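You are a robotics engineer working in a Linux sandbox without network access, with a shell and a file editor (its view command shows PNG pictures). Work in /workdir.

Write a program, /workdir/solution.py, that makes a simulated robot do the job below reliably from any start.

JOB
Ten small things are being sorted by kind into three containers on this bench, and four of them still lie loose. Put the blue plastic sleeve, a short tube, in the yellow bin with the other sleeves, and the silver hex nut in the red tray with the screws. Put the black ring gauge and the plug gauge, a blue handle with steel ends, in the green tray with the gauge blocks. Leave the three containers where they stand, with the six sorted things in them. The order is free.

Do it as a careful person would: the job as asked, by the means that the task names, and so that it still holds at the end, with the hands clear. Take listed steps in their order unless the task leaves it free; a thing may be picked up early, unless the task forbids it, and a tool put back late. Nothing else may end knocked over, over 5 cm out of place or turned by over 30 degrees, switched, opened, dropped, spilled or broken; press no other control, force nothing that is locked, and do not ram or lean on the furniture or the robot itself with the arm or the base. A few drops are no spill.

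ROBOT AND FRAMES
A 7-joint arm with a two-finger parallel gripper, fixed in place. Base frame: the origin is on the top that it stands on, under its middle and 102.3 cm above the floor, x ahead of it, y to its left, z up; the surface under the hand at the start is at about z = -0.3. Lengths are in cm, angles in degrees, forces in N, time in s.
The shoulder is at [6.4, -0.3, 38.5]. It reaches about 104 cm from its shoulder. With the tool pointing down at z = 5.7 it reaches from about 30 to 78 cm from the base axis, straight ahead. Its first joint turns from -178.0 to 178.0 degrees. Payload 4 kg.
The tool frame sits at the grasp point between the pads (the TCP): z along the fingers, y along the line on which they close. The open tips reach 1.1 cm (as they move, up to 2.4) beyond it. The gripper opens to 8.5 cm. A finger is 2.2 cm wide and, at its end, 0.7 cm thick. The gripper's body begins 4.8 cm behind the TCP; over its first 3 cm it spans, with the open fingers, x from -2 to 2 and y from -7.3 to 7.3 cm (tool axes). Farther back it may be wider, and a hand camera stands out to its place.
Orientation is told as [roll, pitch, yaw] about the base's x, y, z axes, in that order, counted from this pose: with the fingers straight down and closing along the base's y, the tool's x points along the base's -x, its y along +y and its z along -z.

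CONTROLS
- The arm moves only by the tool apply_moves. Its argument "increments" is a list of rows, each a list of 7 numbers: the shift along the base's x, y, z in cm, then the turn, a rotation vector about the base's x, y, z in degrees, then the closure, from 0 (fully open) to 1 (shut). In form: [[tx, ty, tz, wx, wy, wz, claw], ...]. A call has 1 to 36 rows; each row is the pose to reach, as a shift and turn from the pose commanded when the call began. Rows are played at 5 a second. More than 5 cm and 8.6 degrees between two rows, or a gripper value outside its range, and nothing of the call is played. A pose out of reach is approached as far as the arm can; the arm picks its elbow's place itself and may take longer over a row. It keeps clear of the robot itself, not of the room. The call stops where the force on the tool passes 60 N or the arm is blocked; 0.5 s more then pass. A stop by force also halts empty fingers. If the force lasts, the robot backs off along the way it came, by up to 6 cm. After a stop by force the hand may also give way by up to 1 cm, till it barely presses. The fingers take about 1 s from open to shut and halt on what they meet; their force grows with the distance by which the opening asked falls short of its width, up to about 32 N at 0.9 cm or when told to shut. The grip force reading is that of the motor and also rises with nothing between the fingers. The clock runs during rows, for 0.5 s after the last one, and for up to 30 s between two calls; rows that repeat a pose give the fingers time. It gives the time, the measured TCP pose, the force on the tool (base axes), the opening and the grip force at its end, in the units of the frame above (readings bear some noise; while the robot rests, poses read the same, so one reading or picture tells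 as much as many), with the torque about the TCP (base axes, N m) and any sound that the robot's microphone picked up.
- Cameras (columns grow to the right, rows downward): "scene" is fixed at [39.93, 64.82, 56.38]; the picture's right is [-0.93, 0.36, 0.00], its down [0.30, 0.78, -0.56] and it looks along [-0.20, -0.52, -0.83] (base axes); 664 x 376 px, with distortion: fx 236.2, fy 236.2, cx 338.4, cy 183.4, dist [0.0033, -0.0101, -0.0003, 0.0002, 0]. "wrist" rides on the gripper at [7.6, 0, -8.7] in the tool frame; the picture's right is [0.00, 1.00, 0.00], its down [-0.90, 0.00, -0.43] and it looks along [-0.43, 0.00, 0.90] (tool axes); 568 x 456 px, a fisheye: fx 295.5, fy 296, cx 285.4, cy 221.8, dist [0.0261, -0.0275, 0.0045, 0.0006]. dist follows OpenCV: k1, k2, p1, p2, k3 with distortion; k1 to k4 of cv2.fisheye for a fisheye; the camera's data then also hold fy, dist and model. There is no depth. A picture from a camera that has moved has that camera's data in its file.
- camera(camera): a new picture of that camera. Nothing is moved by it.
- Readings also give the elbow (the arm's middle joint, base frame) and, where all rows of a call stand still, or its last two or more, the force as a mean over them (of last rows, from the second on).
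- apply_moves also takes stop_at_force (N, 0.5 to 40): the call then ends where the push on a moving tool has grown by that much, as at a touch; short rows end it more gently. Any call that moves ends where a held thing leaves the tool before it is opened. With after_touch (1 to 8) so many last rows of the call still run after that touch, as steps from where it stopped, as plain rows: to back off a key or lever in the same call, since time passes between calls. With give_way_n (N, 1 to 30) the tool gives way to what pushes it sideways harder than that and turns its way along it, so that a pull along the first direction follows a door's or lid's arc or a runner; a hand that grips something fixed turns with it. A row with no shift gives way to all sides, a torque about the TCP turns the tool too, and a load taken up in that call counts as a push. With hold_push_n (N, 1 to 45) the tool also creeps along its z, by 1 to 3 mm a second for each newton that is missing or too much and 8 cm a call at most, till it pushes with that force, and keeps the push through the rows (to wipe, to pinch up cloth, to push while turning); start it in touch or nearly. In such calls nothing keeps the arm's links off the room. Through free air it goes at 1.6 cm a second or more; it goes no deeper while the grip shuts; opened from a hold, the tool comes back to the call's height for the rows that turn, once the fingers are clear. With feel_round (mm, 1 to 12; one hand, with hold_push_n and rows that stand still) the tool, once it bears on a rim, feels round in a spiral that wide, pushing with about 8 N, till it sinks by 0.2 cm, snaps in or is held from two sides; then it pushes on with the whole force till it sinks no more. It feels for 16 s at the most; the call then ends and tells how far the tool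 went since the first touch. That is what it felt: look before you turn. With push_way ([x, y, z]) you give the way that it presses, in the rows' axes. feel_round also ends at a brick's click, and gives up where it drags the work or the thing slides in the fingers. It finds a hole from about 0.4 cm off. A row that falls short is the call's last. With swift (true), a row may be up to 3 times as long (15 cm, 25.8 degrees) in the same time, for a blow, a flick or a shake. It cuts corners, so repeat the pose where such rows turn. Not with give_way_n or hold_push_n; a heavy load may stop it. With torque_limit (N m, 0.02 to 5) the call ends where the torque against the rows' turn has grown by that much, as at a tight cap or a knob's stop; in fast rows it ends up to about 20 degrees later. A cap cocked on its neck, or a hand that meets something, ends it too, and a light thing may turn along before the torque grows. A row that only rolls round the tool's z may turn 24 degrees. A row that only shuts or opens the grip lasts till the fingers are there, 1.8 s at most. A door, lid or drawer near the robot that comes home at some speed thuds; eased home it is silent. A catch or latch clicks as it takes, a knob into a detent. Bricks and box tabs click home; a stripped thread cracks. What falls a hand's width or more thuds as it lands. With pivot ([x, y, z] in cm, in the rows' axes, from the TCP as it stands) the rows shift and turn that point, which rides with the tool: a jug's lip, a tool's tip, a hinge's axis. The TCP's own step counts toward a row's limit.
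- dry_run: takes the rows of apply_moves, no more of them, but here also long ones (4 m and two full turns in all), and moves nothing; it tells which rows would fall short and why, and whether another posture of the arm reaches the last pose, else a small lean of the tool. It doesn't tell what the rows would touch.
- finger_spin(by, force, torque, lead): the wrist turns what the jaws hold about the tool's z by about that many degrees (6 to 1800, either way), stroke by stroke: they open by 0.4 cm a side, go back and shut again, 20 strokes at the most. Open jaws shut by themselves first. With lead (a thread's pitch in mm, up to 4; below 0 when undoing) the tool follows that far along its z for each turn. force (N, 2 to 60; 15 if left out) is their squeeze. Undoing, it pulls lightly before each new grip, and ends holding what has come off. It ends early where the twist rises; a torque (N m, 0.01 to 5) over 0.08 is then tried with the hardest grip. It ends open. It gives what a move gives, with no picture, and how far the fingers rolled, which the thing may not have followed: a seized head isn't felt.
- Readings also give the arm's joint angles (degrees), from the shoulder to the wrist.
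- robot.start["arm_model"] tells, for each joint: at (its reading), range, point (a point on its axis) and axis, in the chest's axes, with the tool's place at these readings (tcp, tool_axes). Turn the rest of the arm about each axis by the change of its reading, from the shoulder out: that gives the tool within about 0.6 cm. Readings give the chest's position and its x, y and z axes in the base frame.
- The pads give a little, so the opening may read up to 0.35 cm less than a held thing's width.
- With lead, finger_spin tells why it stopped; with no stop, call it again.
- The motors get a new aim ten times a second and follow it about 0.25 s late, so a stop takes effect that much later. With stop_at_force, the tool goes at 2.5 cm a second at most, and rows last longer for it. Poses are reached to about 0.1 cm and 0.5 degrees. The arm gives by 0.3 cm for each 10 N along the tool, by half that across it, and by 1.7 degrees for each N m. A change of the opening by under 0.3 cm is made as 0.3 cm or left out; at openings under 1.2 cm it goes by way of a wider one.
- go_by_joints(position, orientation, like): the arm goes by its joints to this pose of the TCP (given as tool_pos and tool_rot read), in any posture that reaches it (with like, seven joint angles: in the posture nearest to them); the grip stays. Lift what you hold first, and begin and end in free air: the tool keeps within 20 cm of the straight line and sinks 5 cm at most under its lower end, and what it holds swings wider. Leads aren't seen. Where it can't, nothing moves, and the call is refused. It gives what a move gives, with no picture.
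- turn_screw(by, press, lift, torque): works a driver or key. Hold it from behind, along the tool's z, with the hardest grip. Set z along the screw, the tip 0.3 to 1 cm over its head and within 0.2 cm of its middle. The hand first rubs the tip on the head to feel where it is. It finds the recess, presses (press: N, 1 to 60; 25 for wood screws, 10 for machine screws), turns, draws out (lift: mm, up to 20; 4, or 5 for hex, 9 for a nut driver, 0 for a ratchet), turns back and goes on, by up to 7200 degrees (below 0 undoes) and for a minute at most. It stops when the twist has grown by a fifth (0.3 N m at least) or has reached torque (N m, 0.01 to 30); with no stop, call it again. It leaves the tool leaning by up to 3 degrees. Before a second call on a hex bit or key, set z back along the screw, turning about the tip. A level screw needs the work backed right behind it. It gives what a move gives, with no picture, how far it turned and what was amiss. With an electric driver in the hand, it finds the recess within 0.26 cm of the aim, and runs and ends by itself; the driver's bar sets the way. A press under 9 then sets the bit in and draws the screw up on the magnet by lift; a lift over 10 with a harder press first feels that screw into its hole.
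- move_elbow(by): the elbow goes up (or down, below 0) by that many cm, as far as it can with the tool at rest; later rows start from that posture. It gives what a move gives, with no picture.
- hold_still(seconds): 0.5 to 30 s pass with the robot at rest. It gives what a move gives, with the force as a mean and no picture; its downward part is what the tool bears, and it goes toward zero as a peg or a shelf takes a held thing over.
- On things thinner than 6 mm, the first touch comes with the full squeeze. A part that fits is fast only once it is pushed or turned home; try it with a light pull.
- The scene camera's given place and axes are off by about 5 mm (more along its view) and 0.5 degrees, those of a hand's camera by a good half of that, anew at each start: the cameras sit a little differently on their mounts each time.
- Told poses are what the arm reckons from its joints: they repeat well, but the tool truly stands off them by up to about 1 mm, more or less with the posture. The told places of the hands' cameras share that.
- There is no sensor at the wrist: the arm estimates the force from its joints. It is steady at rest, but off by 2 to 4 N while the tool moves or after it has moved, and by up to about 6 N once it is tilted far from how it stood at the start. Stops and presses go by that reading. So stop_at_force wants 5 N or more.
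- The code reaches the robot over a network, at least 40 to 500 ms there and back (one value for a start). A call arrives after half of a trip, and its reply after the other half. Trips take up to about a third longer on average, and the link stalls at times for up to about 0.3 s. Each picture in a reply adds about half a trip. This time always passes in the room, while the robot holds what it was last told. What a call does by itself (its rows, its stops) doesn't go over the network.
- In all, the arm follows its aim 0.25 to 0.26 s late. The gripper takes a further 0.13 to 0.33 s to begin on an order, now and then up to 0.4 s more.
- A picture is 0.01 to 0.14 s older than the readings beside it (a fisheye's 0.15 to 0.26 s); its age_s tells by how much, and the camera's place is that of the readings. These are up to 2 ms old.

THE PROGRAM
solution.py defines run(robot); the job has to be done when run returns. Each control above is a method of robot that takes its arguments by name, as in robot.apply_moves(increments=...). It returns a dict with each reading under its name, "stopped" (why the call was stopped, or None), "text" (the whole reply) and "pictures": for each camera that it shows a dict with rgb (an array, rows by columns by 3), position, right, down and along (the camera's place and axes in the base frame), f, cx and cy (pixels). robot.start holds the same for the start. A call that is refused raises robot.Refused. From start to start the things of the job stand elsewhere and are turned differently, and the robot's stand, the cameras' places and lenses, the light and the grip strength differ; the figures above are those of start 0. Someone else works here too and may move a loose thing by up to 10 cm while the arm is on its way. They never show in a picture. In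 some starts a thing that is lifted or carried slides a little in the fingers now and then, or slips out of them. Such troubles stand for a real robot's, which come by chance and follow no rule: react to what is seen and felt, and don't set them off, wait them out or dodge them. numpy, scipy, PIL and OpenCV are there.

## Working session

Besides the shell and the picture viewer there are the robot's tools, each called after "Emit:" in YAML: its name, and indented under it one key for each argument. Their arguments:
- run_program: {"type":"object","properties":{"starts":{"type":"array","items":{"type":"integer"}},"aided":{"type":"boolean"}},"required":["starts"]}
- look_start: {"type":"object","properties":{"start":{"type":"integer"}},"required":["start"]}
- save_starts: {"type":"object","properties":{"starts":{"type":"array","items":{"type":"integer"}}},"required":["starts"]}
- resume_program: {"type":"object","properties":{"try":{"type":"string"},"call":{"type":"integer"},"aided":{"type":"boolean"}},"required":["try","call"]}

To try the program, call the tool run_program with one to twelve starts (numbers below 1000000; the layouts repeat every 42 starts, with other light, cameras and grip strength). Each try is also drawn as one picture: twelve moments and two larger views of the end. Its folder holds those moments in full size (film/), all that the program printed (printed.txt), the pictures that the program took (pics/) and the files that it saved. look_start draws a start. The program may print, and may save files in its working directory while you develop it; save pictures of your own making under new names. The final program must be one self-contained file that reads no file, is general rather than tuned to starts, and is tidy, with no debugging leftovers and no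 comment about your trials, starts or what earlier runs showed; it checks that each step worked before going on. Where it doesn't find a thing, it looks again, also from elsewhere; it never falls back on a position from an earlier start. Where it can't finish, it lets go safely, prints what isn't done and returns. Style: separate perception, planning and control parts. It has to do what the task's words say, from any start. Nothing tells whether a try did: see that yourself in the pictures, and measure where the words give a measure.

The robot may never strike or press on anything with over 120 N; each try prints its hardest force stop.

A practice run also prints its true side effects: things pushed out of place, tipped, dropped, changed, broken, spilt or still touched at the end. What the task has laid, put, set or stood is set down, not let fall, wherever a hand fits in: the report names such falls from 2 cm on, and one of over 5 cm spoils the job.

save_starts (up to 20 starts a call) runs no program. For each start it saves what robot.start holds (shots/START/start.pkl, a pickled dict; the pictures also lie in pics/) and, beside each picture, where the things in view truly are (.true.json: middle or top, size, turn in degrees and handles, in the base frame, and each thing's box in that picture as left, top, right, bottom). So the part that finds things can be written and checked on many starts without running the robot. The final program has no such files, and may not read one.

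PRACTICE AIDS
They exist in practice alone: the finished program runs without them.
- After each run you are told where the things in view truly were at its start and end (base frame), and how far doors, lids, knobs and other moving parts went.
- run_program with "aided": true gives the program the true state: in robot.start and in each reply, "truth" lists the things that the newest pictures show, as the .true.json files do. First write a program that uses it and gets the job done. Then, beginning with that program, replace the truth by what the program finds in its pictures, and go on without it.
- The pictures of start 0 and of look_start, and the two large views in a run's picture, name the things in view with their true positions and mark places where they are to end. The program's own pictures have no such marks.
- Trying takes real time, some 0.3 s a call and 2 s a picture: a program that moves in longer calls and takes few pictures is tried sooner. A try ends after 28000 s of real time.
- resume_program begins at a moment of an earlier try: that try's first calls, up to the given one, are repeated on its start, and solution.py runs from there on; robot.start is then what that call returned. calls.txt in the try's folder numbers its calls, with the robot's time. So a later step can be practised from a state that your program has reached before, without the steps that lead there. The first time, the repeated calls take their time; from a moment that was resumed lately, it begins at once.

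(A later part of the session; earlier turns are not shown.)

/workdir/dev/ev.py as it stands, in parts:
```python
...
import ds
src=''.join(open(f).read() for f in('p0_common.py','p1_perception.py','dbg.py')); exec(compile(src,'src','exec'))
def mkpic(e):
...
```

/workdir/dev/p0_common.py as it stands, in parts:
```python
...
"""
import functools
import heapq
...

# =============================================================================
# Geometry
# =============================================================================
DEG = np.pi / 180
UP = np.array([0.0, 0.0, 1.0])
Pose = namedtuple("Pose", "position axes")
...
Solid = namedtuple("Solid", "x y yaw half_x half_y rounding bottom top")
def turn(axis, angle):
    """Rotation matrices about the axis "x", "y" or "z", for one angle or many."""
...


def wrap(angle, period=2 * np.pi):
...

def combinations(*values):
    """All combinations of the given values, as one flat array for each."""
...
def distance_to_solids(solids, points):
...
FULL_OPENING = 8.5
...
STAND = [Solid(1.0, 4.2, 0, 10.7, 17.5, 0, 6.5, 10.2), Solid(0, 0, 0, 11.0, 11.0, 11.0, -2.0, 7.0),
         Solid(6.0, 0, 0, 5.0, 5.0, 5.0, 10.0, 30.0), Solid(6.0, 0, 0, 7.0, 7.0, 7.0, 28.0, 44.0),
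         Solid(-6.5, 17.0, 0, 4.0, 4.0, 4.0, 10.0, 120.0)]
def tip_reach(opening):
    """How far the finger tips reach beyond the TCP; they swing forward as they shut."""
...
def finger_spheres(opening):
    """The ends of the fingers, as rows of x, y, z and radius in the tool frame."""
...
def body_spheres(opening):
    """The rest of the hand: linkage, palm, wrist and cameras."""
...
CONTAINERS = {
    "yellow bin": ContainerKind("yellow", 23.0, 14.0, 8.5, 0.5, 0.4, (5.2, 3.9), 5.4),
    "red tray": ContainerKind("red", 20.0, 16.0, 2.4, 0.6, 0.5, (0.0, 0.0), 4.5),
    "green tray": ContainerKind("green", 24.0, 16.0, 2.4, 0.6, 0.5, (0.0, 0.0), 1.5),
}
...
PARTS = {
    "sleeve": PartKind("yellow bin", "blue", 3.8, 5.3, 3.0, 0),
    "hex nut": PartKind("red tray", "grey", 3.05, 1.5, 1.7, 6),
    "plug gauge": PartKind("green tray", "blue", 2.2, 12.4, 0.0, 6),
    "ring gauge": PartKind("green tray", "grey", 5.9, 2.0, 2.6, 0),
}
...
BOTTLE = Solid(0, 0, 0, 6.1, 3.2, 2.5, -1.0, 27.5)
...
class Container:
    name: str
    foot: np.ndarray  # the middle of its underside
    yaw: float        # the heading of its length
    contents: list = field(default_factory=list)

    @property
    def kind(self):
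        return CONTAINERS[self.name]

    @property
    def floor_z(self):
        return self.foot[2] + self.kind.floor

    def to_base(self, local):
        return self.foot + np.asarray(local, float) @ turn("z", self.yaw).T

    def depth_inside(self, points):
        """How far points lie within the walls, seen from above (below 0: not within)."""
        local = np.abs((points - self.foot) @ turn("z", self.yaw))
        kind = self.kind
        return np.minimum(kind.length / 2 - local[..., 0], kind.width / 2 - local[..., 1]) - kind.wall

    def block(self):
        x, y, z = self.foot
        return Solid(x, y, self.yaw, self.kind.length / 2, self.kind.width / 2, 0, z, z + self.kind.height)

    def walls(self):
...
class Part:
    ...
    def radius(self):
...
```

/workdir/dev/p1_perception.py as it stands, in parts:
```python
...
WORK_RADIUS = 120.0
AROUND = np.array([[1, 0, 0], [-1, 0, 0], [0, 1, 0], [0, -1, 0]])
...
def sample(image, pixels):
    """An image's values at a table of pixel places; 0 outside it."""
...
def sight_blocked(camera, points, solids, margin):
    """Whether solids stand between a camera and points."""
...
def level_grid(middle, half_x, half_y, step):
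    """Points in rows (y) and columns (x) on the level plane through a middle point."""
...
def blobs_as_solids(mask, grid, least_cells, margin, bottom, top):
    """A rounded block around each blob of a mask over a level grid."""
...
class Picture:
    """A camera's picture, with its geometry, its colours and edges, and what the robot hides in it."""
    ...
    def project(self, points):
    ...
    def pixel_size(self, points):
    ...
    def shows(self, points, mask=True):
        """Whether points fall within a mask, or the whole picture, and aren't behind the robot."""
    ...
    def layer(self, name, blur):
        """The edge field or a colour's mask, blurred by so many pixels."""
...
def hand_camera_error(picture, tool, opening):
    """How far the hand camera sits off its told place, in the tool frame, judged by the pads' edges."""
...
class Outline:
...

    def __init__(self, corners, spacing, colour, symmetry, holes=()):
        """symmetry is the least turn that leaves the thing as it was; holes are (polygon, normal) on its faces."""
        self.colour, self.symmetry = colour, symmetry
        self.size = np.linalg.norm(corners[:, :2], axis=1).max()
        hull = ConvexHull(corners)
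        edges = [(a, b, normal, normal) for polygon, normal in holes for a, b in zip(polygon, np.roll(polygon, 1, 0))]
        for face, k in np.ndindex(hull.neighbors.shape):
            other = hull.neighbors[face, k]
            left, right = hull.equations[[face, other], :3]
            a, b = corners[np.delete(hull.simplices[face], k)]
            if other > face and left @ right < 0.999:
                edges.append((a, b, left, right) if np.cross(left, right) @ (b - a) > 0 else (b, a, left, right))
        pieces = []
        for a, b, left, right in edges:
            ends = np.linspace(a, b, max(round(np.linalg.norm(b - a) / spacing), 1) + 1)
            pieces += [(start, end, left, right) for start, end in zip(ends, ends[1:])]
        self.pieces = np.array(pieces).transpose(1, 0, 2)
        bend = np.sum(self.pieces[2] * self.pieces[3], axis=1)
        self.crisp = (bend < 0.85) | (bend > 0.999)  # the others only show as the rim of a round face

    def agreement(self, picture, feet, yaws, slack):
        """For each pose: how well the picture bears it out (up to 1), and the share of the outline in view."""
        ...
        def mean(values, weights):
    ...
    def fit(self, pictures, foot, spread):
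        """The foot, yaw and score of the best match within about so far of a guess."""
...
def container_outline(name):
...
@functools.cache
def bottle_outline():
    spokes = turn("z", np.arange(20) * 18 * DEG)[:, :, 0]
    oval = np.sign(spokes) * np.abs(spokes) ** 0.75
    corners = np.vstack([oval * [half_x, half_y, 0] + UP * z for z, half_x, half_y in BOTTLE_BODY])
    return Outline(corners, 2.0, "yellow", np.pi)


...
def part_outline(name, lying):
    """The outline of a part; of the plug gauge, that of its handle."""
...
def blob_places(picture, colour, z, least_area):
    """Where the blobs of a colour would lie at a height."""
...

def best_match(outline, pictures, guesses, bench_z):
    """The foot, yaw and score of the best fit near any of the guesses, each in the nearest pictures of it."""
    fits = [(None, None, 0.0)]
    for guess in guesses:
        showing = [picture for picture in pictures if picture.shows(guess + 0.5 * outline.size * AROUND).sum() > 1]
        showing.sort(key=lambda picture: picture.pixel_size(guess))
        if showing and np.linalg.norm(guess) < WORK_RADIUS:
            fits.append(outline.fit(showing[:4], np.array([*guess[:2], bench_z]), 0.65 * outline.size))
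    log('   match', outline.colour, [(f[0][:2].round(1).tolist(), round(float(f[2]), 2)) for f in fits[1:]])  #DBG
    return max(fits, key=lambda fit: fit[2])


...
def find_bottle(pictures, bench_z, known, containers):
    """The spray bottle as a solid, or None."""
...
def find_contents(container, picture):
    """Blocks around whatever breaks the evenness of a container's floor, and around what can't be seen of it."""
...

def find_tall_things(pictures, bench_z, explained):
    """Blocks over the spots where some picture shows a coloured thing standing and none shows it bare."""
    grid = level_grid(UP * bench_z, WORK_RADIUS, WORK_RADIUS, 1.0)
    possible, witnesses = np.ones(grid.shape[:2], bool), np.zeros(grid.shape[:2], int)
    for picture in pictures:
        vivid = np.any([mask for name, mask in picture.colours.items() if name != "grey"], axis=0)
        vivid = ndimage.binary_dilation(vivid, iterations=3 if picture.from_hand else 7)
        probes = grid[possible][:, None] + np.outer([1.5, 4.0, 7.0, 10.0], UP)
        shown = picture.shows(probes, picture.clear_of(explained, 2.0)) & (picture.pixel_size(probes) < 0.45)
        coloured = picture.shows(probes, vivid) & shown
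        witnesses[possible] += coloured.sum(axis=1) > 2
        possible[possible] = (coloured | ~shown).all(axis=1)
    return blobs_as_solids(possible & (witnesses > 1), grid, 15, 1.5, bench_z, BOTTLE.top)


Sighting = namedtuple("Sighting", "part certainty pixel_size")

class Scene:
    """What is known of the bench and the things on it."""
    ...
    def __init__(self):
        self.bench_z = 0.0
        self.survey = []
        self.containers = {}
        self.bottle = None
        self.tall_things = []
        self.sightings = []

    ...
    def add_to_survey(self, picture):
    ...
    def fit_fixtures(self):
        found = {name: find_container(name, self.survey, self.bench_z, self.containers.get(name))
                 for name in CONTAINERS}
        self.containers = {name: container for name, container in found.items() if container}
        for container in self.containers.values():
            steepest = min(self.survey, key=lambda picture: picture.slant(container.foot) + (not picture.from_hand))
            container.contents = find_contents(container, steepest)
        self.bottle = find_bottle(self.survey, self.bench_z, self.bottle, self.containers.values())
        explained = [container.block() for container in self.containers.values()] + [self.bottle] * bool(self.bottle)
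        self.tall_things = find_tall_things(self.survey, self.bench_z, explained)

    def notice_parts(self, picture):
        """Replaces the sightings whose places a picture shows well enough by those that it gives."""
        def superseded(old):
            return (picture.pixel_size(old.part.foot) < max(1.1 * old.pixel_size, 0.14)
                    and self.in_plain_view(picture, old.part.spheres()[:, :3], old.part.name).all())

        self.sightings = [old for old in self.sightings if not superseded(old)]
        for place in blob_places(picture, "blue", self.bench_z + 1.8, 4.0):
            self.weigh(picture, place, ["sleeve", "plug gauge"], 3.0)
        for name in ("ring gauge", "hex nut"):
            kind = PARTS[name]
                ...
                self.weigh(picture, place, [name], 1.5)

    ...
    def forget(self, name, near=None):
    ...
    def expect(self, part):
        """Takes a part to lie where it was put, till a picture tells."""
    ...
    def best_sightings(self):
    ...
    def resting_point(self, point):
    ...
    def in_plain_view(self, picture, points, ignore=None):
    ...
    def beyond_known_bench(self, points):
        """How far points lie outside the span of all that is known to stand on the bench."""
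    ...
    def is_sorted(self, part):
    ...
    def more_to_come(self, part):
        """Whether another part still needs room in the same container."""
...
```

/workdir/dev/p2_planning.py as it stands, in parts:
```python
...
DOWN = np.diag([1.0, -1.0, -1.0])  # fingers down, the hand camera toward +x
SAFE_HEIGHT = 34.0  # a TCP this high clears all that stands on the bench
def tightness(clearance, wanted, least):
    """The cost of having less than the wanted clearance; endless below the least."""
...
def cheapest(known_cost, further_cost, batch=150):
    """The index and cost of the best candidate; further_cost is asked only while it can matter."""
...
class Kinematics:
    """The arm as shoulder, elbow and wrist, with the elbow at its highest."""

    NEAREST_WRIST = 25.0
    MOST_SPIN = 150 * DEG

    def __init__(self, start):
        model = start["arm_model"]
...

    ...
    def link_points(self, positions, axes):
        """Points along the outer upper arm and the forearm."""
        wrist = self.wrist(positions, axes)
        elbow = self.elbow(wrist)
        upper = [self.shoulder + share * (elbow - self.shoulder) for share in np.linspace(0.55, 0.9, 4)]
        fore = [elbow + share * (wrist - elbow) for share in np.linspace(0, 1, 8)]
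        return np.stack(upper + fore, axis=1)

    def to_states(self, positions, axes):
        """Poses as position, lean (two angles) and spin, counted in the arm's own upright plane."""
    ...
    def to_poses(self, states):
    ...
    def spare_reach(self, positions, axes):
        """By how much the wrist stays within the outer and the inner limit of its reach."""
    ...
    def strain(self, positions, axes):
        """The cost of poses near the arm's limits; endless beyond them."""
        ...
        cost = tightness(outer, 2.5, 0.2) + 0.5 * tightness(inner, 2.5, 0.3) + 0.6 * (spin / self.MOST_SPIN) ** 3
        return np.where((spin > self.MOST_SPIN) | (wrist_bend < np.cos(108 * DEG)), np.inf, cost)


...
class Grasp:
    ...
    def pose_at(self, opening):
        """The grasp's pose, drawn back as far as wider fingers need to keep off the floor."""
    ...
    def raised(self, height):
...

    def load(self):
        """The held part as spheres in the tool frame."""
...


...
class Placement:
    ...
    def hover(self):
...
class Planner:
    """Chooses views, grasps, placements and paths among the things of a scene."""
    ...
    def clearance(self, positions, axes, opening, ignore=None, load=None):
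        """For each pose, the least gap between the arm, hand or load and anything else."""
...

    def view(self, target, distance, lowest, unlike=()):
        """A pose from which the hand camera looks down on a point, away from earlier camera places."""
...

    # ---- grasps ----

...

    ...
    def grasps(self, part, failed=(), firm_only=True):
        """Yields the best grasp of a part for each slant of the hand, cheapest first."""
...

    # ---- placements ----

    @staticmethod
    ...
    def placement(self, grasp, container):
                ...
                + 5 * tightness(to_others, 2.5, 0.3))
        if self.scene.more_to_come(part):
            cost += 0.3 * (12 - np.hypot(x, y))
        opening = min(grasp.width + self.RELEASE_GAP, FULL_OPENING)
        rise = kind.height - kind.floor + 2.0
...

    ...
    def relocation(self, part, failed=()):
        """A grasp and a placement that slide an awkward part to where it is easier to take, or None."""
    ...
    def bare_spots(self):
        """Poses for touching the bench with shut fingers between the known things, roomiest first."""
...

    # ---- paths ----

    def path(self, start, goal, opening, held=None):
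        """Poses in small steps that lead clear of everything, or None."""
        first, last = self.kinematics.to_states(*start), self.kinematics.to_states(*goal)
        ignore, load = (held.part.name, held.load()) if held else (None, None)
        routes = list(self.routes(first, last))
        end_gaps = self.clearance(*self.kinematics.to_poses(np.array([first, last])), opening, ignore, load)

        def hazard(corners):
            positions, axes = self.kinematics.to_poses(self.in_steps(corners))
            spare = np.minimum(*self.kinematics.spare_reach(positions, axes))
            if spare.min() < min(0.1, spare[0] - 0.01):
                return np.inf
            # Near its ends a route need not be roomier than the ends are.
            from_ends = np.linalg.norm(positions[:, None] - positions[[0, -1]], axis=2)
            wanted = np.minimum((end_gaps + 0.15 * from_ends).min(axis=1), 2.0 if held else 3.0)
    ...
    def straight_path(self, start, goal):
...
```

```bash
cd /workdir/dev; python - <<'E'
s=open('p0_common.py').read()
s=s.replace('''    contents: list = field(default_factory=list)
''','''    load: list = field(default_factory=list)  # solids for what is in it, in its own frame
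''').replace('''    def to_base(self, local):''','''    @property
    def contents(self):
        solids = []
        for solid in self.load:
            x, y, bottom = self.to_base([solid.x, solid.y, solid.bottom])
            solids.append(solid._replace(x=x, y=y, yaw=self.yaw + solid.yaw, bottom=bottom, top=self.foot[2] + solid.top))
        return solids

    def to_base(self, local):''')
s=s.replace('''# =============================================================================
# The things of the job''','''def hand_spheres(opening):
    return np.vstack([body_spheres(opening), finger_spheres(opening)])


# =============================================================================
# The things of the job''')
open('p0_common.py','w').write(s)

s=open('p1_perception.py').read()
a=s.index('def best_match('); b=s.index('def find_tall_things')
s=s[:a]+'''def matches(outline, pictures, guesses, bench_z, least_score):
    """The feet and yaws of the good fits near some guesses, best first, each from the nearest pictures of it."""
    fits = []
    for guess in guesses:
        showing = [picture for picture in pictures if picture.slant(guess) >= outline.least_slant
                   and picture.shows(guess + 0.5 * outline.size * AROUND).sum() > 1]
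        showing.sort(key=lambda picture: picture.pixel_size(guess))
        done = any(np.linalg.norm((foot - guess)[:2]) < 0.3 * outline.size for foot, _, _ in fits)
        if showing and not done and np.linalg.norm(guess) < WORK_RADIUS:
            fits.append(outline.fit(showing[:4], np.array([*guess[:2], bench_z]), 0.65 * outline.size))
    log('   match', outline.colour, [(f[0][:2].round(1).tolist(), round(float(f[2]), 2)) for f in fits])  #DBG
    found = []
    for foot, yaw, score in sorted(fits, key=lambda fit: -fit[2]):
        if score > least_score and all(np.linalg.norm(foot - better) > 1.5 * outline.size for better, _ in found):
            found.append((foot, yaw))
    return found


def find_container(name, pictures, bench_z, known):
    """The container that best fits the pictures, starting from the newest one and from what is known."""
    kind = CONTAINERS[name]
    guesses = blob_places(pictures[-1], kind.colour, bench_z + kind.height / 2, 50) + ([known.foot] if known else [])
    found = matches(container_outline(name), pictures, guesses, bench_z, 0.48)
    return Container(name, *found[0]) if found else None


def find_bottles(pictures, bench_z, known, containers):
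    """Solids for whatever looks like the spray bottle."""
    guesses = [np.array([bottle.x, bottle.y, bench_z + 10]) for bottle in known]
    guesses += [place for place in blob_places(pictures[-1], "yellow", bench_z + 10, 25)
                if all(container.depth_inside(place) < -4 for container in containers)]
    return [BOTTLE._replace(x=foot[0], y=foot[1], yaw=yaw)
            for foot, yaw in matches(bottle_outline(), pictures, guesses, bench_z, 0.33)
            if all(container.depth_inside(foot) < -4 for container in containers)]


def find_load(container, picture):
    """Blocks around whatever breaks the evenness of a container's floor, and around what can't be seen of it."""
    kind = container.kind
    local = level_grid(UP * kind.floor, kind.length / 2 - 1.8, kind.width / 2 - 1.8, 0.2)
    floor = container.to_base(local)
    starkness = np.linalg.norm(sample(picture.layer("edges", 0.7), picture.project(floor)), axis=2)
    shown = picture.shows(floor)
    taken = shown & (starkness > 0.5) & ~sight_blocked(picture.position, floor, container.walls(), 1.2)
    return [solid for mask in (taken, ~shown)
            for solid in blobs_as_solids(mask, local, 40, 0.0, kind.floor, kind.floor + kind.contents_height)]


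'''+s[b:]
s=s.replace('''symmetry, holes=()):
        """symmetry is the least turn that leaves the thing as it was; holes are (polygon, normal) on its faces."""
        self.colour, self.symmetry = colour, symmetry
''','''symmetry, holes=(), least_slant=0.0):
        """symmetry is the least turn that leaves the thing as it was; holes are (polygon, normal) on its faces."""
        self.colour, self.symmetry, self.least_slant = colour, symmetry, least_slant
''').replace('''def bottle_outline():
''','''def bottle_outline():
    """The outline of the bottle's body, which its head hides from straight above."""
''').replace('"yellow", np.pi)','"yellow", np.pi, least_slant=17 * DEG)')
s=s.replace('self.bottle = None','self.bottles = []').replace('container.contents = find_contents(','container.load = find_load(').replace('self.bottle = find_bottle(self.survey, self.bench_z, self.bottle,','self.bottles = find_bottles(self.survey, self.bench_z, self.bottles,').replace('[self.bottle] * bool(self.bottle)','self.bottles')
s=s.replace('Sighting = namedtuple("Sighting", "part certainty pixel_size")','Sighting = namedtuple("Sighting", "part certainty pixel_size")')
s=s.replace('''    def notice_parts(self, picture):''','''    def set_bench_height(self, z):
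        self.bench_z = z
        self.fit_fixtures()
        self.sightings = [old._replace(part=replace(old.part, foot=self.resting_point(old.part.foot)))
                          for old in self.sightings]

    def follow_container(self, name, picture):
        known = self.containers[name]
        found = find_container(name, [picture], self.bench_z, known)
        if found:
            known.foot, known.yaw = found.foot, known.yaw + wrap(found.yaw - known.yaw, np.pi)

    def notice_parts(self, picture):''')
s=s.replace('''def find_load(''','''def find_again(part, picture):
    """A part as a close picture shows it, or None if it isn't about where it was; as it was if it is hidden."""
    outline = part_outline(part.name, part.lying)
    _, share = outline.agreement(picture, part.foot[None], [part.yaw], 0.1)
    if share[0] < 0.5:
        log('   again hidden', share)  #DBG
        return part
    foot, yaw, score = outline.fit([picture], part.foot, 1.0)
    turned = part.lying and abs(wrap(yaw - part.yaw, np.pi)) > 7 * DEG
    log('   again', share.round(2), round(score, 2), (foot - part.foot).round(2), round(wrap(yaw - part.yaw, np.pi) / DEG))  #DBG
    if score < 0.4 or turned or np.linalg.norm(foot - part.foot) > 0.9:
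        return None
    return replace(part, foot=foot)


def find_load(''')
open('p1_perception.py','w').write(s)

s=open('p2_planning.py').read()
s=s.replace('''        """Points along the outer upper arm and the forearm."""
        wrist = self.wrist(positions, axes)
        elbow = self.elbow(wrist)
        upper = [self.shoulder + share * (elbow - self.shoulder) for share in np.linspace(0.55, 0.9, 4)]
        fore = [elbow + share * (wrist - elbow) for share in np.linspace(0, 1, 8)]
        return np.stack(upper + fore, axis=1)
''','''        """Points along the outer upper arm and the forearm, with the elbow swayed to either side."""
        wrist = self.wrist(positions, axes)
        sway = turn("z", self.bearing(wrist))[:, :, 1] * self.ELBOW_SWAY
        points = []
        for elbow in self.elbow(wrist) + np.multiply.outer([-1, 1], sway):
            points += [self.shoulder + share * (elbow - self.shoulder) for share in np.linspace(0.55, 0.9, 4)]
            points += [elbow + share * (wrist - elbow) for share in np.linspace(0, 1, 8)]
        return np.stack(points, axis=1)
''').replace('''    MOST_SPIN = 150 * DEG
''','''    MOST_SPIN = 150 * DEG
    ELBOW_SWAY = 5.0  # how far the elbow is let drift from its highest place
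''').replace('''        return np.where((spin > self.MOST_SPIN)''','''        cost += 0.4 * (wrist_bend > np.cos(10 * DEG))  # a straight wrist makes the elbow swing
        return np.where((spin > self.MOST_SPIN)''')
a=s.index('    def view('); b=s.index('    # ---- grasps')
s=s[:a]+'''    def view(self, target, distance, lowest, unlike=(), best_slant=0.0):
        """A pose from which the hand camera looks down on a point, away from earlier camera places."""
        slant, side, spin, aim, farther = combinations(
            np.arange(0, 61, 10) * DEG, np.arange(0, 360, 45) * DEG, np.arange(-90, 91, 30) * DEG,
            np.array([-5, 5, 15, 25]) * DEG, [0, 4, 8, 14, 22])
        ray = (turn("z", side) @ turn("y", -slant) @ turn("z", -side)) @ DOWN @ turn("z", spin)
        axes = turn("z", self.kinematics.bearing(target)) @ ray @ turn("y", aim)
        sight = ray[:, :, 2] @ turn("z", self.kinematics.bearing(target)).T
        cameras = target - sight * (distance + farther)[:, None]
        positions = cameras - axes @ self.camera_mount
        cost = (self.kinematics.strain(positions, axes) + ((slant - best_slant) / (30 * DEG)) ** 2 + farther / 12
                + 0.3 * np.abs(spin) + np.abs(aim - 12 * DEG))
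        for camera in unlike:
            cost += 4 * tightness(np.linalg.norm(cameras - camera, axis=1), 0.4 * distance, 0)
        cost[positions[:, 2] < lowest] = np.inf
        screens = STAND + self.scene.clutter + [wall for box in self.scene.containers.values() for wall in box.walls()]

        def further_cost(some):
            blocked = sight_blocked(cameras[some, None], np.tile(target + 2 * AROUND, (len(some), 1, 1)), screens, 1.0)
            gap = self.clearance(positions[some], axes[some], FULL_OPENING)
            return 2 * blocked.sum(axis=1) + 4 * tightness(gap, 5.0, 2.5)

        best, _ = cheapest(cost, further_cost)
        return None if best is None else Pose(positions[best], axes[best])

    def search_spot(self, last_place, looks):
        """The likeliest patch of the bench that earlier looks (aim, picture) haven't shown, or None."""
        grid = level_grid(UP * (self.scene.bench_z + 1), WORK_RADIUS, WORK_RADIUS, 3.0)
        spots = grid.reshape(-1, 3)
        beyond = np.maximum(self.scene.beyond_known_bench(spots), 0)
        chance = np.exp(-beyond / 8 - (0 if last_place is None else np.linalg.norm(spots - last_place, axis=1) / 20))
        chance *= (beyond < 25) & (distance_to_solids(STAND + self.scene.solids(), spots) > 1.5)
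        chance *= np.abs(self.kinematics.bearing(spots)) < 140 * DEG
        for aim, picture in looks:
            some = np.flatnonzero(chance)
            shown = self.scene.in_plain_view(picture, spots[some]) & (picture.pixel_size(spots[some]) < Scene.SHARP)
            chance[some] *= np.where(shown | (np.linalg.norm(spots[some] - aim, axis=1) < 9), 0.01, 1)
        patches = ndimage.gaussian_filter(chance.reshape(grid.shape[:2]), 3).ravel() * chance
        return spots[patches.argmax()]

'''+s[b:]
s=s.replace("haven't shown, or None.","haven't shown.")
s=s.replace('''    def load(self):''','''    def shifted(self, by):
        return replace(self, part=replace(self.part, foot=self.part.foot + by),
                       pose=Pose(self.pose.position + by, self.pose.axes))

    def load(self):''')
s=s.replace('''    # ---- placements ----
''','''    def next_part(self, names):
        """The first of the named parts, unless one that lies close by it is easier to take."""
        parts = self.scene.parts
        if names[0] not in parts:
            return names[0]
        close = [name for name in names if name in parts and np.linalg.norm(parts[name].foot - parts[names[0]].foot) < 11]
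        return min(close, key=lambda name: next((grasp.cost for grasp in self.grasps(parts[name])), np.inf))

    # ---- placements ----
''')
s=s.replace('''        if self.scene.more_to_come(part):
            cost += 0.3 * (12 - np.hypot(x, y))
''','''        cost += 0.3 * (12 - np.hypot(x, y)) if self.scene.more_to_come(part) else 0.02 * np.hypot(x, y)
''')
open('p2_planning.py','w').write(s)
E
cat > p3_control.py <<'E'


# =============================================================================
# Control
# =============================================================================

ZERO_AXES = np.diag([-1.0, 1.0, -1.0])  # the tool's axes at roll, pitch and yaw 0


class StepFailed(Exception):
    """A step didn't do what it should; the message says how."""


class Arm:
    """Moves the robot and keeps its latest readings."""

    MOST_ROWS = 36
    TOUCH_FORCE = 7.0
    SQUEEZE = 1.4  # how far under a part's width the fingers are asked to shut

    def __init__(self, robot, kinematics):
        self.robot = robot
        self.kinematics = kinematics
        self.reading = robot.start
        self.opening = FULL_OPENING  # as last asked

    @property
    def pose(self):
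        turned = Rotation.from_euler("xyz", self.reading["tool_rot"], degrees=True).as_matrix()
        return Pose(np.array(self.reading["tool_pos"], float), turned @ ZERO_AXES)

    @property
    def width(self):
        return self.reading["width"]

    @property
    def holds_something(self):
        return self.width > self.opening + 0.4

    @property
    def wrist_flipped(self):
        return abs(self.reading["joint angles"][4]) > 110 and self.reading["joint angles"][5] < 0

    def spheres(self):
        """The arm and the hand as they stand, as rows of x, y, z and radius."""
        position, axes = self.pose
        hand = hand_spheres(self.width)
        hand[:, :3] = position + hand[:, :3] @ axes.T
        joints = np.array([self.kinematics.shoulder, self.reading["elbow"], self.kinematics.wrist(position, axes)])
        links = np.linspace(joints[:-1], joints[1:], 10).reshape(-1, 3)
        return np.vstack([hand, np.column_stack([links, np.full(len(links), Planner.LINK_RADIUS)])])

    def command(self, control, **arguments):
        try:
            self.reading = control(**arguments)
        except self.robot.Refused as refusal:
            raise StepFailed(f"a move was refused: {refusal}") from refusal

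    def play(self, steps, **options):
        """Runs (pose, opening) steps, one a row. Returns why they were stopped, or None."""
        for first in range(0, len(steps), self.MOST_ROWS):
            origin = self.pose
            rows = []
            for pose, self.opening in steps[first:first + self.MOST_ROWS]:
                turned = Rotation.from_matrix(pose.axes @ origin.axes.T).as_rotvec(degrees=True)
                closure = np.clip(1 - self.opening / FULL_OPENING, 0, 1)
                rows.append([float(value) for value in (*(pose.position - origin.position), *turned, closure)])
            self.command(self.robot.apply_moves, increments=rows, **options)
            dbg_move(self, rows, steps[first:first + self.MOST_ROWS], options)  #DBG
            if self.reading["stopped"]:
                return self.reading["stopped"]
        return None

    def follow(self, path, stride):
        """Runs along finely spaced poses, a stride a row, and more slowly at corners and ends."""
        for positions, axes in self.stretches(path):
            moves = np.diff(positions, axis=0)
            slow = [0, len(moves)] + [k + 1 for k in range(len(moves) - 1)
                                      if np.linalg.norm(moves[k + 1] - moves[k]) > 0.6]
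            steps, last = [], 0
            for k in range(1, len(positions)):
                ahead = min(k + 1, len(moves))
                if (min(abs(k - corner) for corner in slow) <= 1
                        or np.linalg.norm(positions[ahead] - positions[last]) > stride
                        or Rotation.from_matrix(axes[ahead] @ axes[last].T).magnitude() > 8 * DEG):
                    steps.append((Pose(positions[k], axes[k]), self.opening))
                    last = k
            stopped = self.play(steps)
            if stopped:
                raise StepFailed(f"the move was stopped: {stopped}")
            if np.linalg.norm(self.pose.position - positions[-1]) > 1.0:
                raise StepFailed("the arm fell short of its aim")
            self.raise_elbow()

    def stretches(self, path):
        """Cuts a path wherever, low over the bench, the hand has turned enough to make the elbow drift."""
        positions, axes = path
        turns = np.linalg.norm(np.diff(self.kinematics.to_states(positions, axes)[:, [3, 5]], axis=0), axis=1)
        drift = np.cumsum(turns * (self.kinematics.wrist(positions, axes)[1:, 2] < SAFE_HEIGHT + 8))
        cuts = [0, *(np.flatnonzero(np.diff(drift // (30 * DEG))[:-3]) + 1), len(turns)]
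        return [Pose(positions[first:last + 1], axes[first:last + 1]) for first, last in zip(cuts, cuts[1:])]

    def slide(self, goal, stride, guarded=False):
        """A short straight move; a guarded one ends at a touch. Returns why it stopped, or None."""
        start = self.pose.position
        count = max(int(np.ceil(np.linalg.norm(goal.position - start) / stride)), 1)
        steps = [(Pose(position, goal.axes), self.opening)
                 for position in np.linspace(start, goal.position, count + 1)[1:]]
        return self.play(steps, **({"stop_at_force": self.TOUCH_FORCE} if guarded else {}))

    def shift(self, by, stride, guarded=False):
        return self.slide(Pose(self.pose.position + by, self.pose.axes), stride, guarded)

    def set_opening(self, opening):
        if abs(opening - self.opening) > 0.05:
            self.play([(self.pose, opening)] * 2)

    def grip(self, grasp):
        """Shuts the fingers in stages, with the hand following so that their tips keep their height."""
        steps, pose = [], grasp.pose_at(grasp.opening)
        for opening in np.linspace(grasp.opening, grasp.width + Planner.LAST_GAP, 4)[1:]:
            following = grasp.pose_at(opening)
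            if np.linalg.norm(following.position - pose.position) > 0.03:
                steps += [(pose, opening), (following, opening), (following, opening)]
                pose = following
        self.play(steps + [(pose, grasp.width - self.SQUEEZE)] * 3)

    def raise_elbow(self):
        """Brings a drifted elbow back up to where the planner takes it to be."""
        highest = self.kinematics.elbow(self.kinematics.wrist(*self.pose))
        if np.linalg.norm(highest - self.reading["elbow"]) > self.kinematics.ELBOW_SWAY:
            before = self.reading["elbow"]  #DBG
            self.command(self.robot.move_elbow, by=float(highest[2] - self.reading["elbow"][2] + 5))
            log('   elbow', highest.round(1), before, self.reading['elbow'], self.reading['t'], self.reading['joint angles'], self.reading['tool_pos'])  #DBG

    def unwind(self):
        """Rolls the hand on the spot till its last joint is about in the middle of its range."""
        position, axes = self.pose
        rolls = np.linspace(0, -self.reading["joint angles"][6] * DEG, 13)[1:]
        stopped = self.play([(Pose(position, axes @ turn("z", roll)), self.opening) for roll in rolls])
        if stopped:
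            raise StepFailed(f"the move was stopped: {stopped}")
        self.raise_elbow()

    def unflip_wrist(self):
        """Takes the plain posture again; the hand has to be in free air, nearly in line with the forearm."""
        like = list(self.reading["joint angles"])
        like[4:] = 0.0, -like[5], 0.0
        self.command(self.robot.go_by_joints, position=list(self.reading["tool_pos"]),
                     orientation=list(self.reading["tool_rot"]), like=like)
        log('   unflip', self.reading['joint angles'])  #DBG


class Cameras:
    """Takes pictures, with the hand camera's place corrected."""

    def __init__(self, robot, arm):
        self.robot, self.arm = robot, arm
        first = Picture(robot.start["pictures"]["wrist"], arm.spheres())
        self.error = hand_camera_error(first, arm.pose, arm.width)
        self.mount = (first.position - arm.pose.position) @ arm.pose.axes + self.error

    def take(self, camera):
        reply = self.robot.camera(camera=camera)
        dbg_picture(self.arm, camera, reply)  #DBG
        data = dict(reply["pictures"][camera])
        if camera == "wrist":
            data["position"] = data["position"] + self.arm.pose.axes @ self.error
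        return Picture(data, self.arm.spheres())


E
cat > p4_job.py <<'E'
# =============================================================================
# The job
# =============================================================================

class OutOfMeans(StepFailed):
    """A step failed in a way that trying again at once won't mend."""


class Job:
    HIGH_VIEW = 44.0   # the camera's distance for a look around
    CLOSE_VIEW = 24.0  # and for measuring a part
    ROUNDS = 3
    ATTEMPTS = 7
    MOST_LOOKS = 12

    def __init__(self, robot):
        self.kinematics = Kinematics(robot.start)
        self.arm = Arm(robot, self.kinematics)
        self.cameras = Cameras(robot, self.arm)
        self.scene = Scene()
        self.planner = Planner(self.kinematics, self.scene, self.cameras.mount)
        self.held = None          # the grasp with which the hand has a part
        self.failed_grasps = {name: [] for name in PARTS}
        self.undone = list(PARTS)
        DBG['job'] = self  #DBG

    def run(self):
        self.arm.shift(UP * (SAFE_HEIGHT + 4 - self.arm.pose.position[2]), 3.0)
        self.arm.unwind()
        self.survey()
        self.feel_bench()
        dbg_scene(self.scene)  #DBG
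        for _ in range(self.ROUNDS):
            waiting = list(self.undone)
            while waiting:
                name = self.planner.next_part(waiting)
                waiting.remove(name)
                self.sort(name)
            self.inspect()
            if not self.undone:
                return

    # ---- looking ----

    def look(self, target, close=False, unlike=(), slant=0.0):
        distance, lowest = (self.CLOSE_VIEW, self.scene.bench_z + 10) if close else (self.HIGH_VIEW, SAFE_HEIGHT)
        pose = self.planner.view(target, distance, lowest, unlike, slant)
        if pose is None:
            raise StepFailed("there is no view of the place")
        self.go(pose)
        if self.arm.wrist_flipped:
            self.mend_posture()
            self.go(pose)
        self.arm.set_opening(FULL_OPENING)
        DBG['tag'] = 'near' if close else 'high'  #DBG
        return self.cameras.take("wrist")

    def survey(self):
        """Looks over the bench from a safe height, till all things have been seen from nearby."""
        looks = []
        for camera in ("scene", "wrist"):
            self.scene.add_to_survey(self.cameras.take(camera))
        for _ in range(self.MOST_LOOKS + 4):
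            target, slant = self.planner.survey_target(self.arm.pose.position, looks)
            if target is None:
                break
            log('SURVEY', target.round(1), slant)  #DBG
            try:
                self.scene.add_to_survey(self.look(target, slant=slant))
            except StepFailed as trouble:
                print(f"Looking around: {trouble}.")
            looks.append((target, self.scene.survey[-1]))
        missing = [name for name in CONTAINERS if name not in self.scene.containers]
        if missing:
            raise OutOfMeans(f"not found: the {' and the '.join(missing)}")

    def feel_bench(self):
        """Finds the bench's height by touching a bare spot."""
        for position, axes in self.planner.bare_spots()[:3]:
            self.go(Pose(position + UP * 5, axes))
            self.arm.set_opening(0)
            touched = (self.arm.slide(Pose(position + UP * 1.5, axes), 0.5, guarded=True)
                       or self.arm.slide(Pose(position - UP * 2.5, axes), 0.15, guarded=True))
            height = self.arm.pose.position[2] - tip_reach(0)
            self.arm.shift(UP * 5, 2.0)
            if touched and abs(height - self.scene.bench_z) < 2.0:
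                self.scene.set_bench_height(height)
                return
        raise OutOfMeans("the bench wasn't felt where it should be")

    def locate(self, name):
        """A part as a fresh, close picture shows it; where it isn't seen, looks again from elsewhere."""
        searched, cameras, last_place = [], [], None
        for _ in range(self.MOST_LOOKS):
            sighting = self.scene.best_sightings.get(name)
            if sighting is None:
                if not searched:
                    self.scene.notice_parts(self.cameras.take("scene"))
                target = self.planner.search_spot(last_place, searched)
                log('SEARCH', name, target.round(1))  #DBG
                searched.append((target, self.look(target, unlike=cameras)))
                self.scene.notice_parts(searched[-1][1])
                continue
            place = sighting.part.foot
            last_place = place if last_place is None else last_place
            close = sighting.pixel_size <= Scene.SHARP
            log('LOOK', name, place.round(1), close, round(sighting.certainty, 2))  #DBG
            try:
                picture = self.look(sighting.part.middle, close, cameras)
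            finally:
                self.scene.forget(name, near=place)
            self.scene.notice_parts(picture)
            part = self.scene.parts.get(name)
            if part and close and np.linalg.norm(part.foot - place) < 4.0:
                dbg_part(part)  #DBG
                return part
            cameras.append(picture.position)
        raise OutOfMeans("it wasn't found")

    def inspect(self):
        """Looks over the containers once more and notes which parts aren't in theirs."""
        for name in sorted(CONTAINERS, key=lambda one: np.linalg.norm(self.scene.containers[one].foot - self.arm.pose.position)):
            picture = self.look(self.scene.containers[name].foot)
            self.scene.follow_container(name, picture)
            self.scene.notice_parts(picture)
        parts = self.scene.parts
        self.undone = [name for name in PARTS if name not in parts or not self.scene.is_sorted(parts[name])]
        log('INSPECT', self.undone)  #DBG

    # ---- moving parts ----

    def sort(self, name):
        """Works at a part till a picture shows it in its container, or the attempts run out."""
        for _ in range(self.ATTEMPTS):
            try:
                part = self.locate(name)
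                if self.scene.is_sorted(part):
                    self.undone.remove(name)
                    return
                self.move_part(part)
            except StepFailed as trouble:
                print(f"The {name}: {trouble}.")
                log('FAILED', name, trouble)  #DBG
                self.let_go()
                if isinstance(trouble, OutOfMeans):
                    return

    def move_part(self, part):
        """Carries a part to its container or, where no grasp allows that, slides it to a handier spot."""
        failed = self.failed_grasps[part.name]
        container = self.scene.containers[part.kind.home]
        transfer = self.planner.transfer(part, container, failed)
        plan = transfer or self.planner.relocation(part, failed)
        if plan is None:
            raise OutOfMeans("the hand can't get at it")
        grasp, placement = plan
        log('PLAN', part.name, DBG['g', round(grasp.cost, 6)], 'DRAG' * (not transfer), 'place', round(placement.cost, 2), placement.part.foot.round(1))  #DBG
        grasp = self.pick(part, grasp)
        if transfer:
            if self.arm.slide(grasp.raised(Planner.LIFT), 1.0) or not self.arm.holds_something:
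                raise StepFailed("it didn't come up with the hand")
            self.go(placement.hover())
            self.set_down(placement, container)
        else:
            self.arm.follow(self.planner.straight_path(self.arm.pose, placement.pose), 1.0)
        self.arm.set_opening(placement.opening)
        self.held = None
        self.scene.expect(placement.part)
        self.arm.slide(placement.hover(), 1.5)

    def pick(self, part, grasp):
        """Comes over a part, checks that it still lies there, and grips it. Returns the grasp as made."""
        self.arm.set_opening(grasp.opening)
        self.go(grasp.raised(Planner.APPROACH))
        DBG['tag'] = 'hover'  #DBG
        picture = self.cameras.take("wrist")
        seen = find_again(part, picture)
        if seen is None:
            self.scene.expect(part)
            self.scene.notice_parts(picture)
            raise StepFailed("it no longer lies where it was seen")
        # This picture tells best where the part lies between the fingers.
        shift, closing = seen.foot - part.foot, grasp.pose.axes[:, 1] * [1, 1, 0]
        grasp = grasp.shifted((shift + closing * (shift @ closing)) / 2)
        dbg_part(replace(part, foot=part.foot + (shift + closing * (shift @ closing)) / 2))  #DBG
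        goal = grasp.pose_at(grasp.opening)
        self.failed_grasps[part.name].append(grasp)
        self.arm.slide(goal, 0.5, guarded=True)
        if np.linalg.norm(self.arm.pose.position - goal.position) > 0.5:
            raise StepFailed("the fingers met something on their way down")
        self.arm.grip(grasp)
        self.held = grasp
        if abs(self.arm.width - grasp.width) > 0.55:
            raise StepFailed(f"the fingers shut to {self.arm.width:.1f} cm, not to its width")
        self.failed_grasps[part.name].pop()
        return grasp

    def set_down(self, placement, container):
        """Lowers the held part till the container's floor bears it."""
        position, axes = placement.pose
        if not self.arm.slide(Pose(position + UP * 0.8, axes), 0.5, guarded=True):
            self.arm.slide(Pose(position - UP * 0.8, axes), 0.2, guarded=True)
        if not self.arm.holds_something:
            raise StepFailed("it left the fingers on the way")
        log('SETDOWN', (self.arm.pose.position - position).round(2))  #DBG
        if self.arm.pose.position[2] - position[2] > min(placement.part.height - 0.3, 2.8):
            container.note_taken(placement.part.foot)
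            raise StepFailed("it met something above the container's floor")

    def let_go(self):
        """After a failed step: sets down what is still held, opens the fingers and draws the hand back."""
        grasp = self.held
        if grasp and self.arm.holds_something and self.arm.pose.position[2] > grasp.pose.position[2] + 0.5:
            try:
                self.go(grasp.raised(Planner.LIFT))
            except StepFailed as trouble:
                print(f"Taking the {grasp.part.name} back: {trouble}.")
            if self.arm.holds_something:
                self.arm.shift(UP * (grasp.pose.position[2] - 1.0 - self.arm.pose.position[2]), 0.3, guarded=True)
        if grasp:
            self.held = None
            self.scene.expect(replace(grasp.part, foot=self.scene.resting_point(self.arm.pose.position)))
            if self.arm.holds_something:
                self.arm.set_opening(min(self.arm.width + Planner.RELEASE_GAP, FULL_OPENING))
        self.arm.slide(self.planner.way_back(self.arm.pose, self.arm.width), 1.0)

    # ---- moving the hand ----

    def go(self, goal):
        path = self.planner.path(self.arm.pose, goal, self.arm.width, self.held)
        if path is None:
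            raise StepFailed("there is no clear way for the hand")
        self.arm.follow(path, 3.0 if self.held else 4.5)

    def mend_posture(self):
        self.go(self.planner.outstretched_pose())
        self.arm.unflip_wrist()


def run(robot):
    job = Job(robot)
    try:
        job.run()
    except StepFailed as trouble:
        print(f"Stopping: {trouble}.")
        with contextlib.suppress(StepFailed):
            job.let_go()
    for name in job.undone:
        print(f"Not done: the {name} isn't in the {PARTS[name].home}.")
    dbg_end()  #DBG
E
python - <<'E'
s=open('p0_common.py').read()
s=s.replace('import functools','import contextlib\nimport functools').replace('''    def block(self):''','''    def note_taken(self, point):
        x, y, z = (point - self.foot) @ turn("z", self.yaw)
        self.load.append(Solid(x, y, 0, 1.0, 1.0, 1.0, z, z + self.kind.contents_height))

    def block(self):''')
open('p0_common.py','w').write(s)
s=open('p2_planning.py').read()
s=s.replace('''    def search_spot(''','''    def survey_target(self, hand, looks):
        """The next point to look at from high up and the best slant for it; no point once all is seen."""
        scene = self.scene
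        work = [thing.foot for thing in (*scene.containers.values(), *scene.parts.values())]
        wanted = [(container.foot, 0.0) for container in scene.containers.values()]
        wanted += [(seen.part.foot, 0.0) for seen in scene.best_sightings.values() if seen.pixel_size > 0.175]
        for solid in scene.clutter:
            middle = np.array([solid.x, solid.y, 8.0])
            if any(np.linalg.norm(middle - place) < 25 for place in work):
                wanted.append((middle, 35 * DEG))
        wanted = [one for one in wanted if all(np.linalg.norm(one[0] - aim) > 5 for aim, _ in looks)]
        if wanted:
            return min(wanted, key=lambda one: np.linalg.norm(one[0] - hand))
        return self.search_spot(None, looks) if len(work) < len(CONTAINERS) + len(PARTS) else None, 0.0

    def search_spot(''')
s=s.replace('''    # ---- paths ----
''','''    # ---- paths ----

    def way_back(self, pose, opening):
        """A pose a little up or back from another, whichever leaves more room."""
        positions = pose.position + np.linspace(UP, -pose.axes[:, 2], 4) * 4.0
        axes = np.repeat(pose.axes[None], len(positions), axis=0)
        room = np.minimum(self.clearance(positions, axes, opening), 2.0)
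        return Pose(positions[(room + np.minimum(np.minimum(*self.kinematics.spare_reach(positions, axes)), 0)).argmax()],
                    pose.axes)

    def outstretched_pose(self):
        """A pose high over the containers with the hand nearly in line with the forearm."""
        bearing = self.kinematics.bearing(np.mean([solid[:2] + (0,) for solid in self.scene.solids()], axis=0))
        position = self.kinematics.shoulder + turn("z", bearing) @ [76.0, 0.0, 8.0]
        return self.kinematics.to_poses(np.array([*position, 0.0, -55 * DEG, 0.0]))
''')
open('p2_planning.py','w').write(s)
E
cat > dbg.py <<'E'
DBG = {'LOG': [], 'T': {}, 'tag': 'first'}
def log(*a):
    with open('dbg.txt', 'a') as f: print(*a, file=f)
def dbg_move(arm, rows, steps, options):
    r = arm.reading
    extra = [l for l in r['text'].split('\n') if l.split(':')[0] not in ('t','mean force','tool_pos','tool_rot','ft_force','torque','width','finger_force','joint angles','elbow','chest position','chest axes',"joints allow a turn about the tool's z of")]
    log('   mv t=%.1f n=%d' % (r['t'], len(rows)), r['tool_pos'], 'err', np.round(arm.pose.position - steps[-1][0].position, 2), 'F', r['ft_force'], 'w %.2f/%.2f ff %.0f' % (r['width'], arm.opening, r['finger_force']), np.round(r['joint angles']).astype(int).tolist(), 'G' if options else '', extra or '')
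def dbg_picture(arm, cam, r):
    import json
    DBG['LOG'].append(dict(tag=DBG['tag'], cam=cam, truth=r.get('truth') or [], width=arm.width, pos=arm.reading['tool_pos'], rot=arm.reading['tool_rot'], elbow=arm.reading['elbow']))
    json.dump(DBG['LOG'], open('log.json', 'w')); log('   PIC', len(DBG['LOG']) - 1, cam)
def dbg_part(part):
    T = [t for t in DBG['LOG'][-1]['truth'] if t['name'].endswith(part.name)]
    if T:
        t = min(T, key=lambda t: np.linalg.norm(t['centre'] - part.middle)); c = t['centre'] - (part.name == 'plug gauge') * .5 * turn('z', t['yaw'] * DEG)[:, 0]
        log('ERR', part.name, (part.middle - c).round(2), round(wrap(part.yaw / DEG - t['yaw'], 180 if part.lying else 60)) * bool(part.kind.sides or part.lying), part.lying, t['tilt'])
def dbg_scene(sc):
    L = lambda q: '(%.1f %.1f y%.0f %.1fx%.1f)' % (q.x, q.y, wrap(q.yaw, np.pi) / DEG, 2 * q.half_x, 2 * q.half_y)
    T = {t['name']: t for l in DBG['LOG'] for t in l['truth'] if 'centre' in t}
    log('SCENE z', round(sc.bench_z, 2), 'bottles', *map(L, sc.bottles), 'tall', *map(L, sc.tall_things), 'true', [(t['centre'], t['yaw'], t['foot_top_z'][0]) for n, t in T.items() if n == 'spray bottle'])
    for n, c in sc.containers.items(): log('SCENE', n, c.foot.round(1), round(c.yaw / DEG), *map(L, c.load))
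def dbg_end():
    import time
    log('END t', DBG['job'].arm.reading['t'], 'cpu', round(time.process_time()), 'pics', len(DBG['LOG']))


E
cat > build.sh <<'E'
cd /workdir/dev
if [ "$1" = final ]; then cat p0_common.py p1_perception.py p2_planning.py p3_control.py p4_job.py | grep -v '#DBG' > ../solution.py
else cat p0_common.py dbg.py p1_perception.py p2_planning.py p3_control.py p4_job.py > ../solution.py; fi
python -m pyflakes ../solution.py 2>/dev/null; python -c "import ast;ast.parse(open('/workdir/solution.py').read())"; wc -l ../solution.py
E
sh build.sh
```

```text
1737 ../solution.py
```

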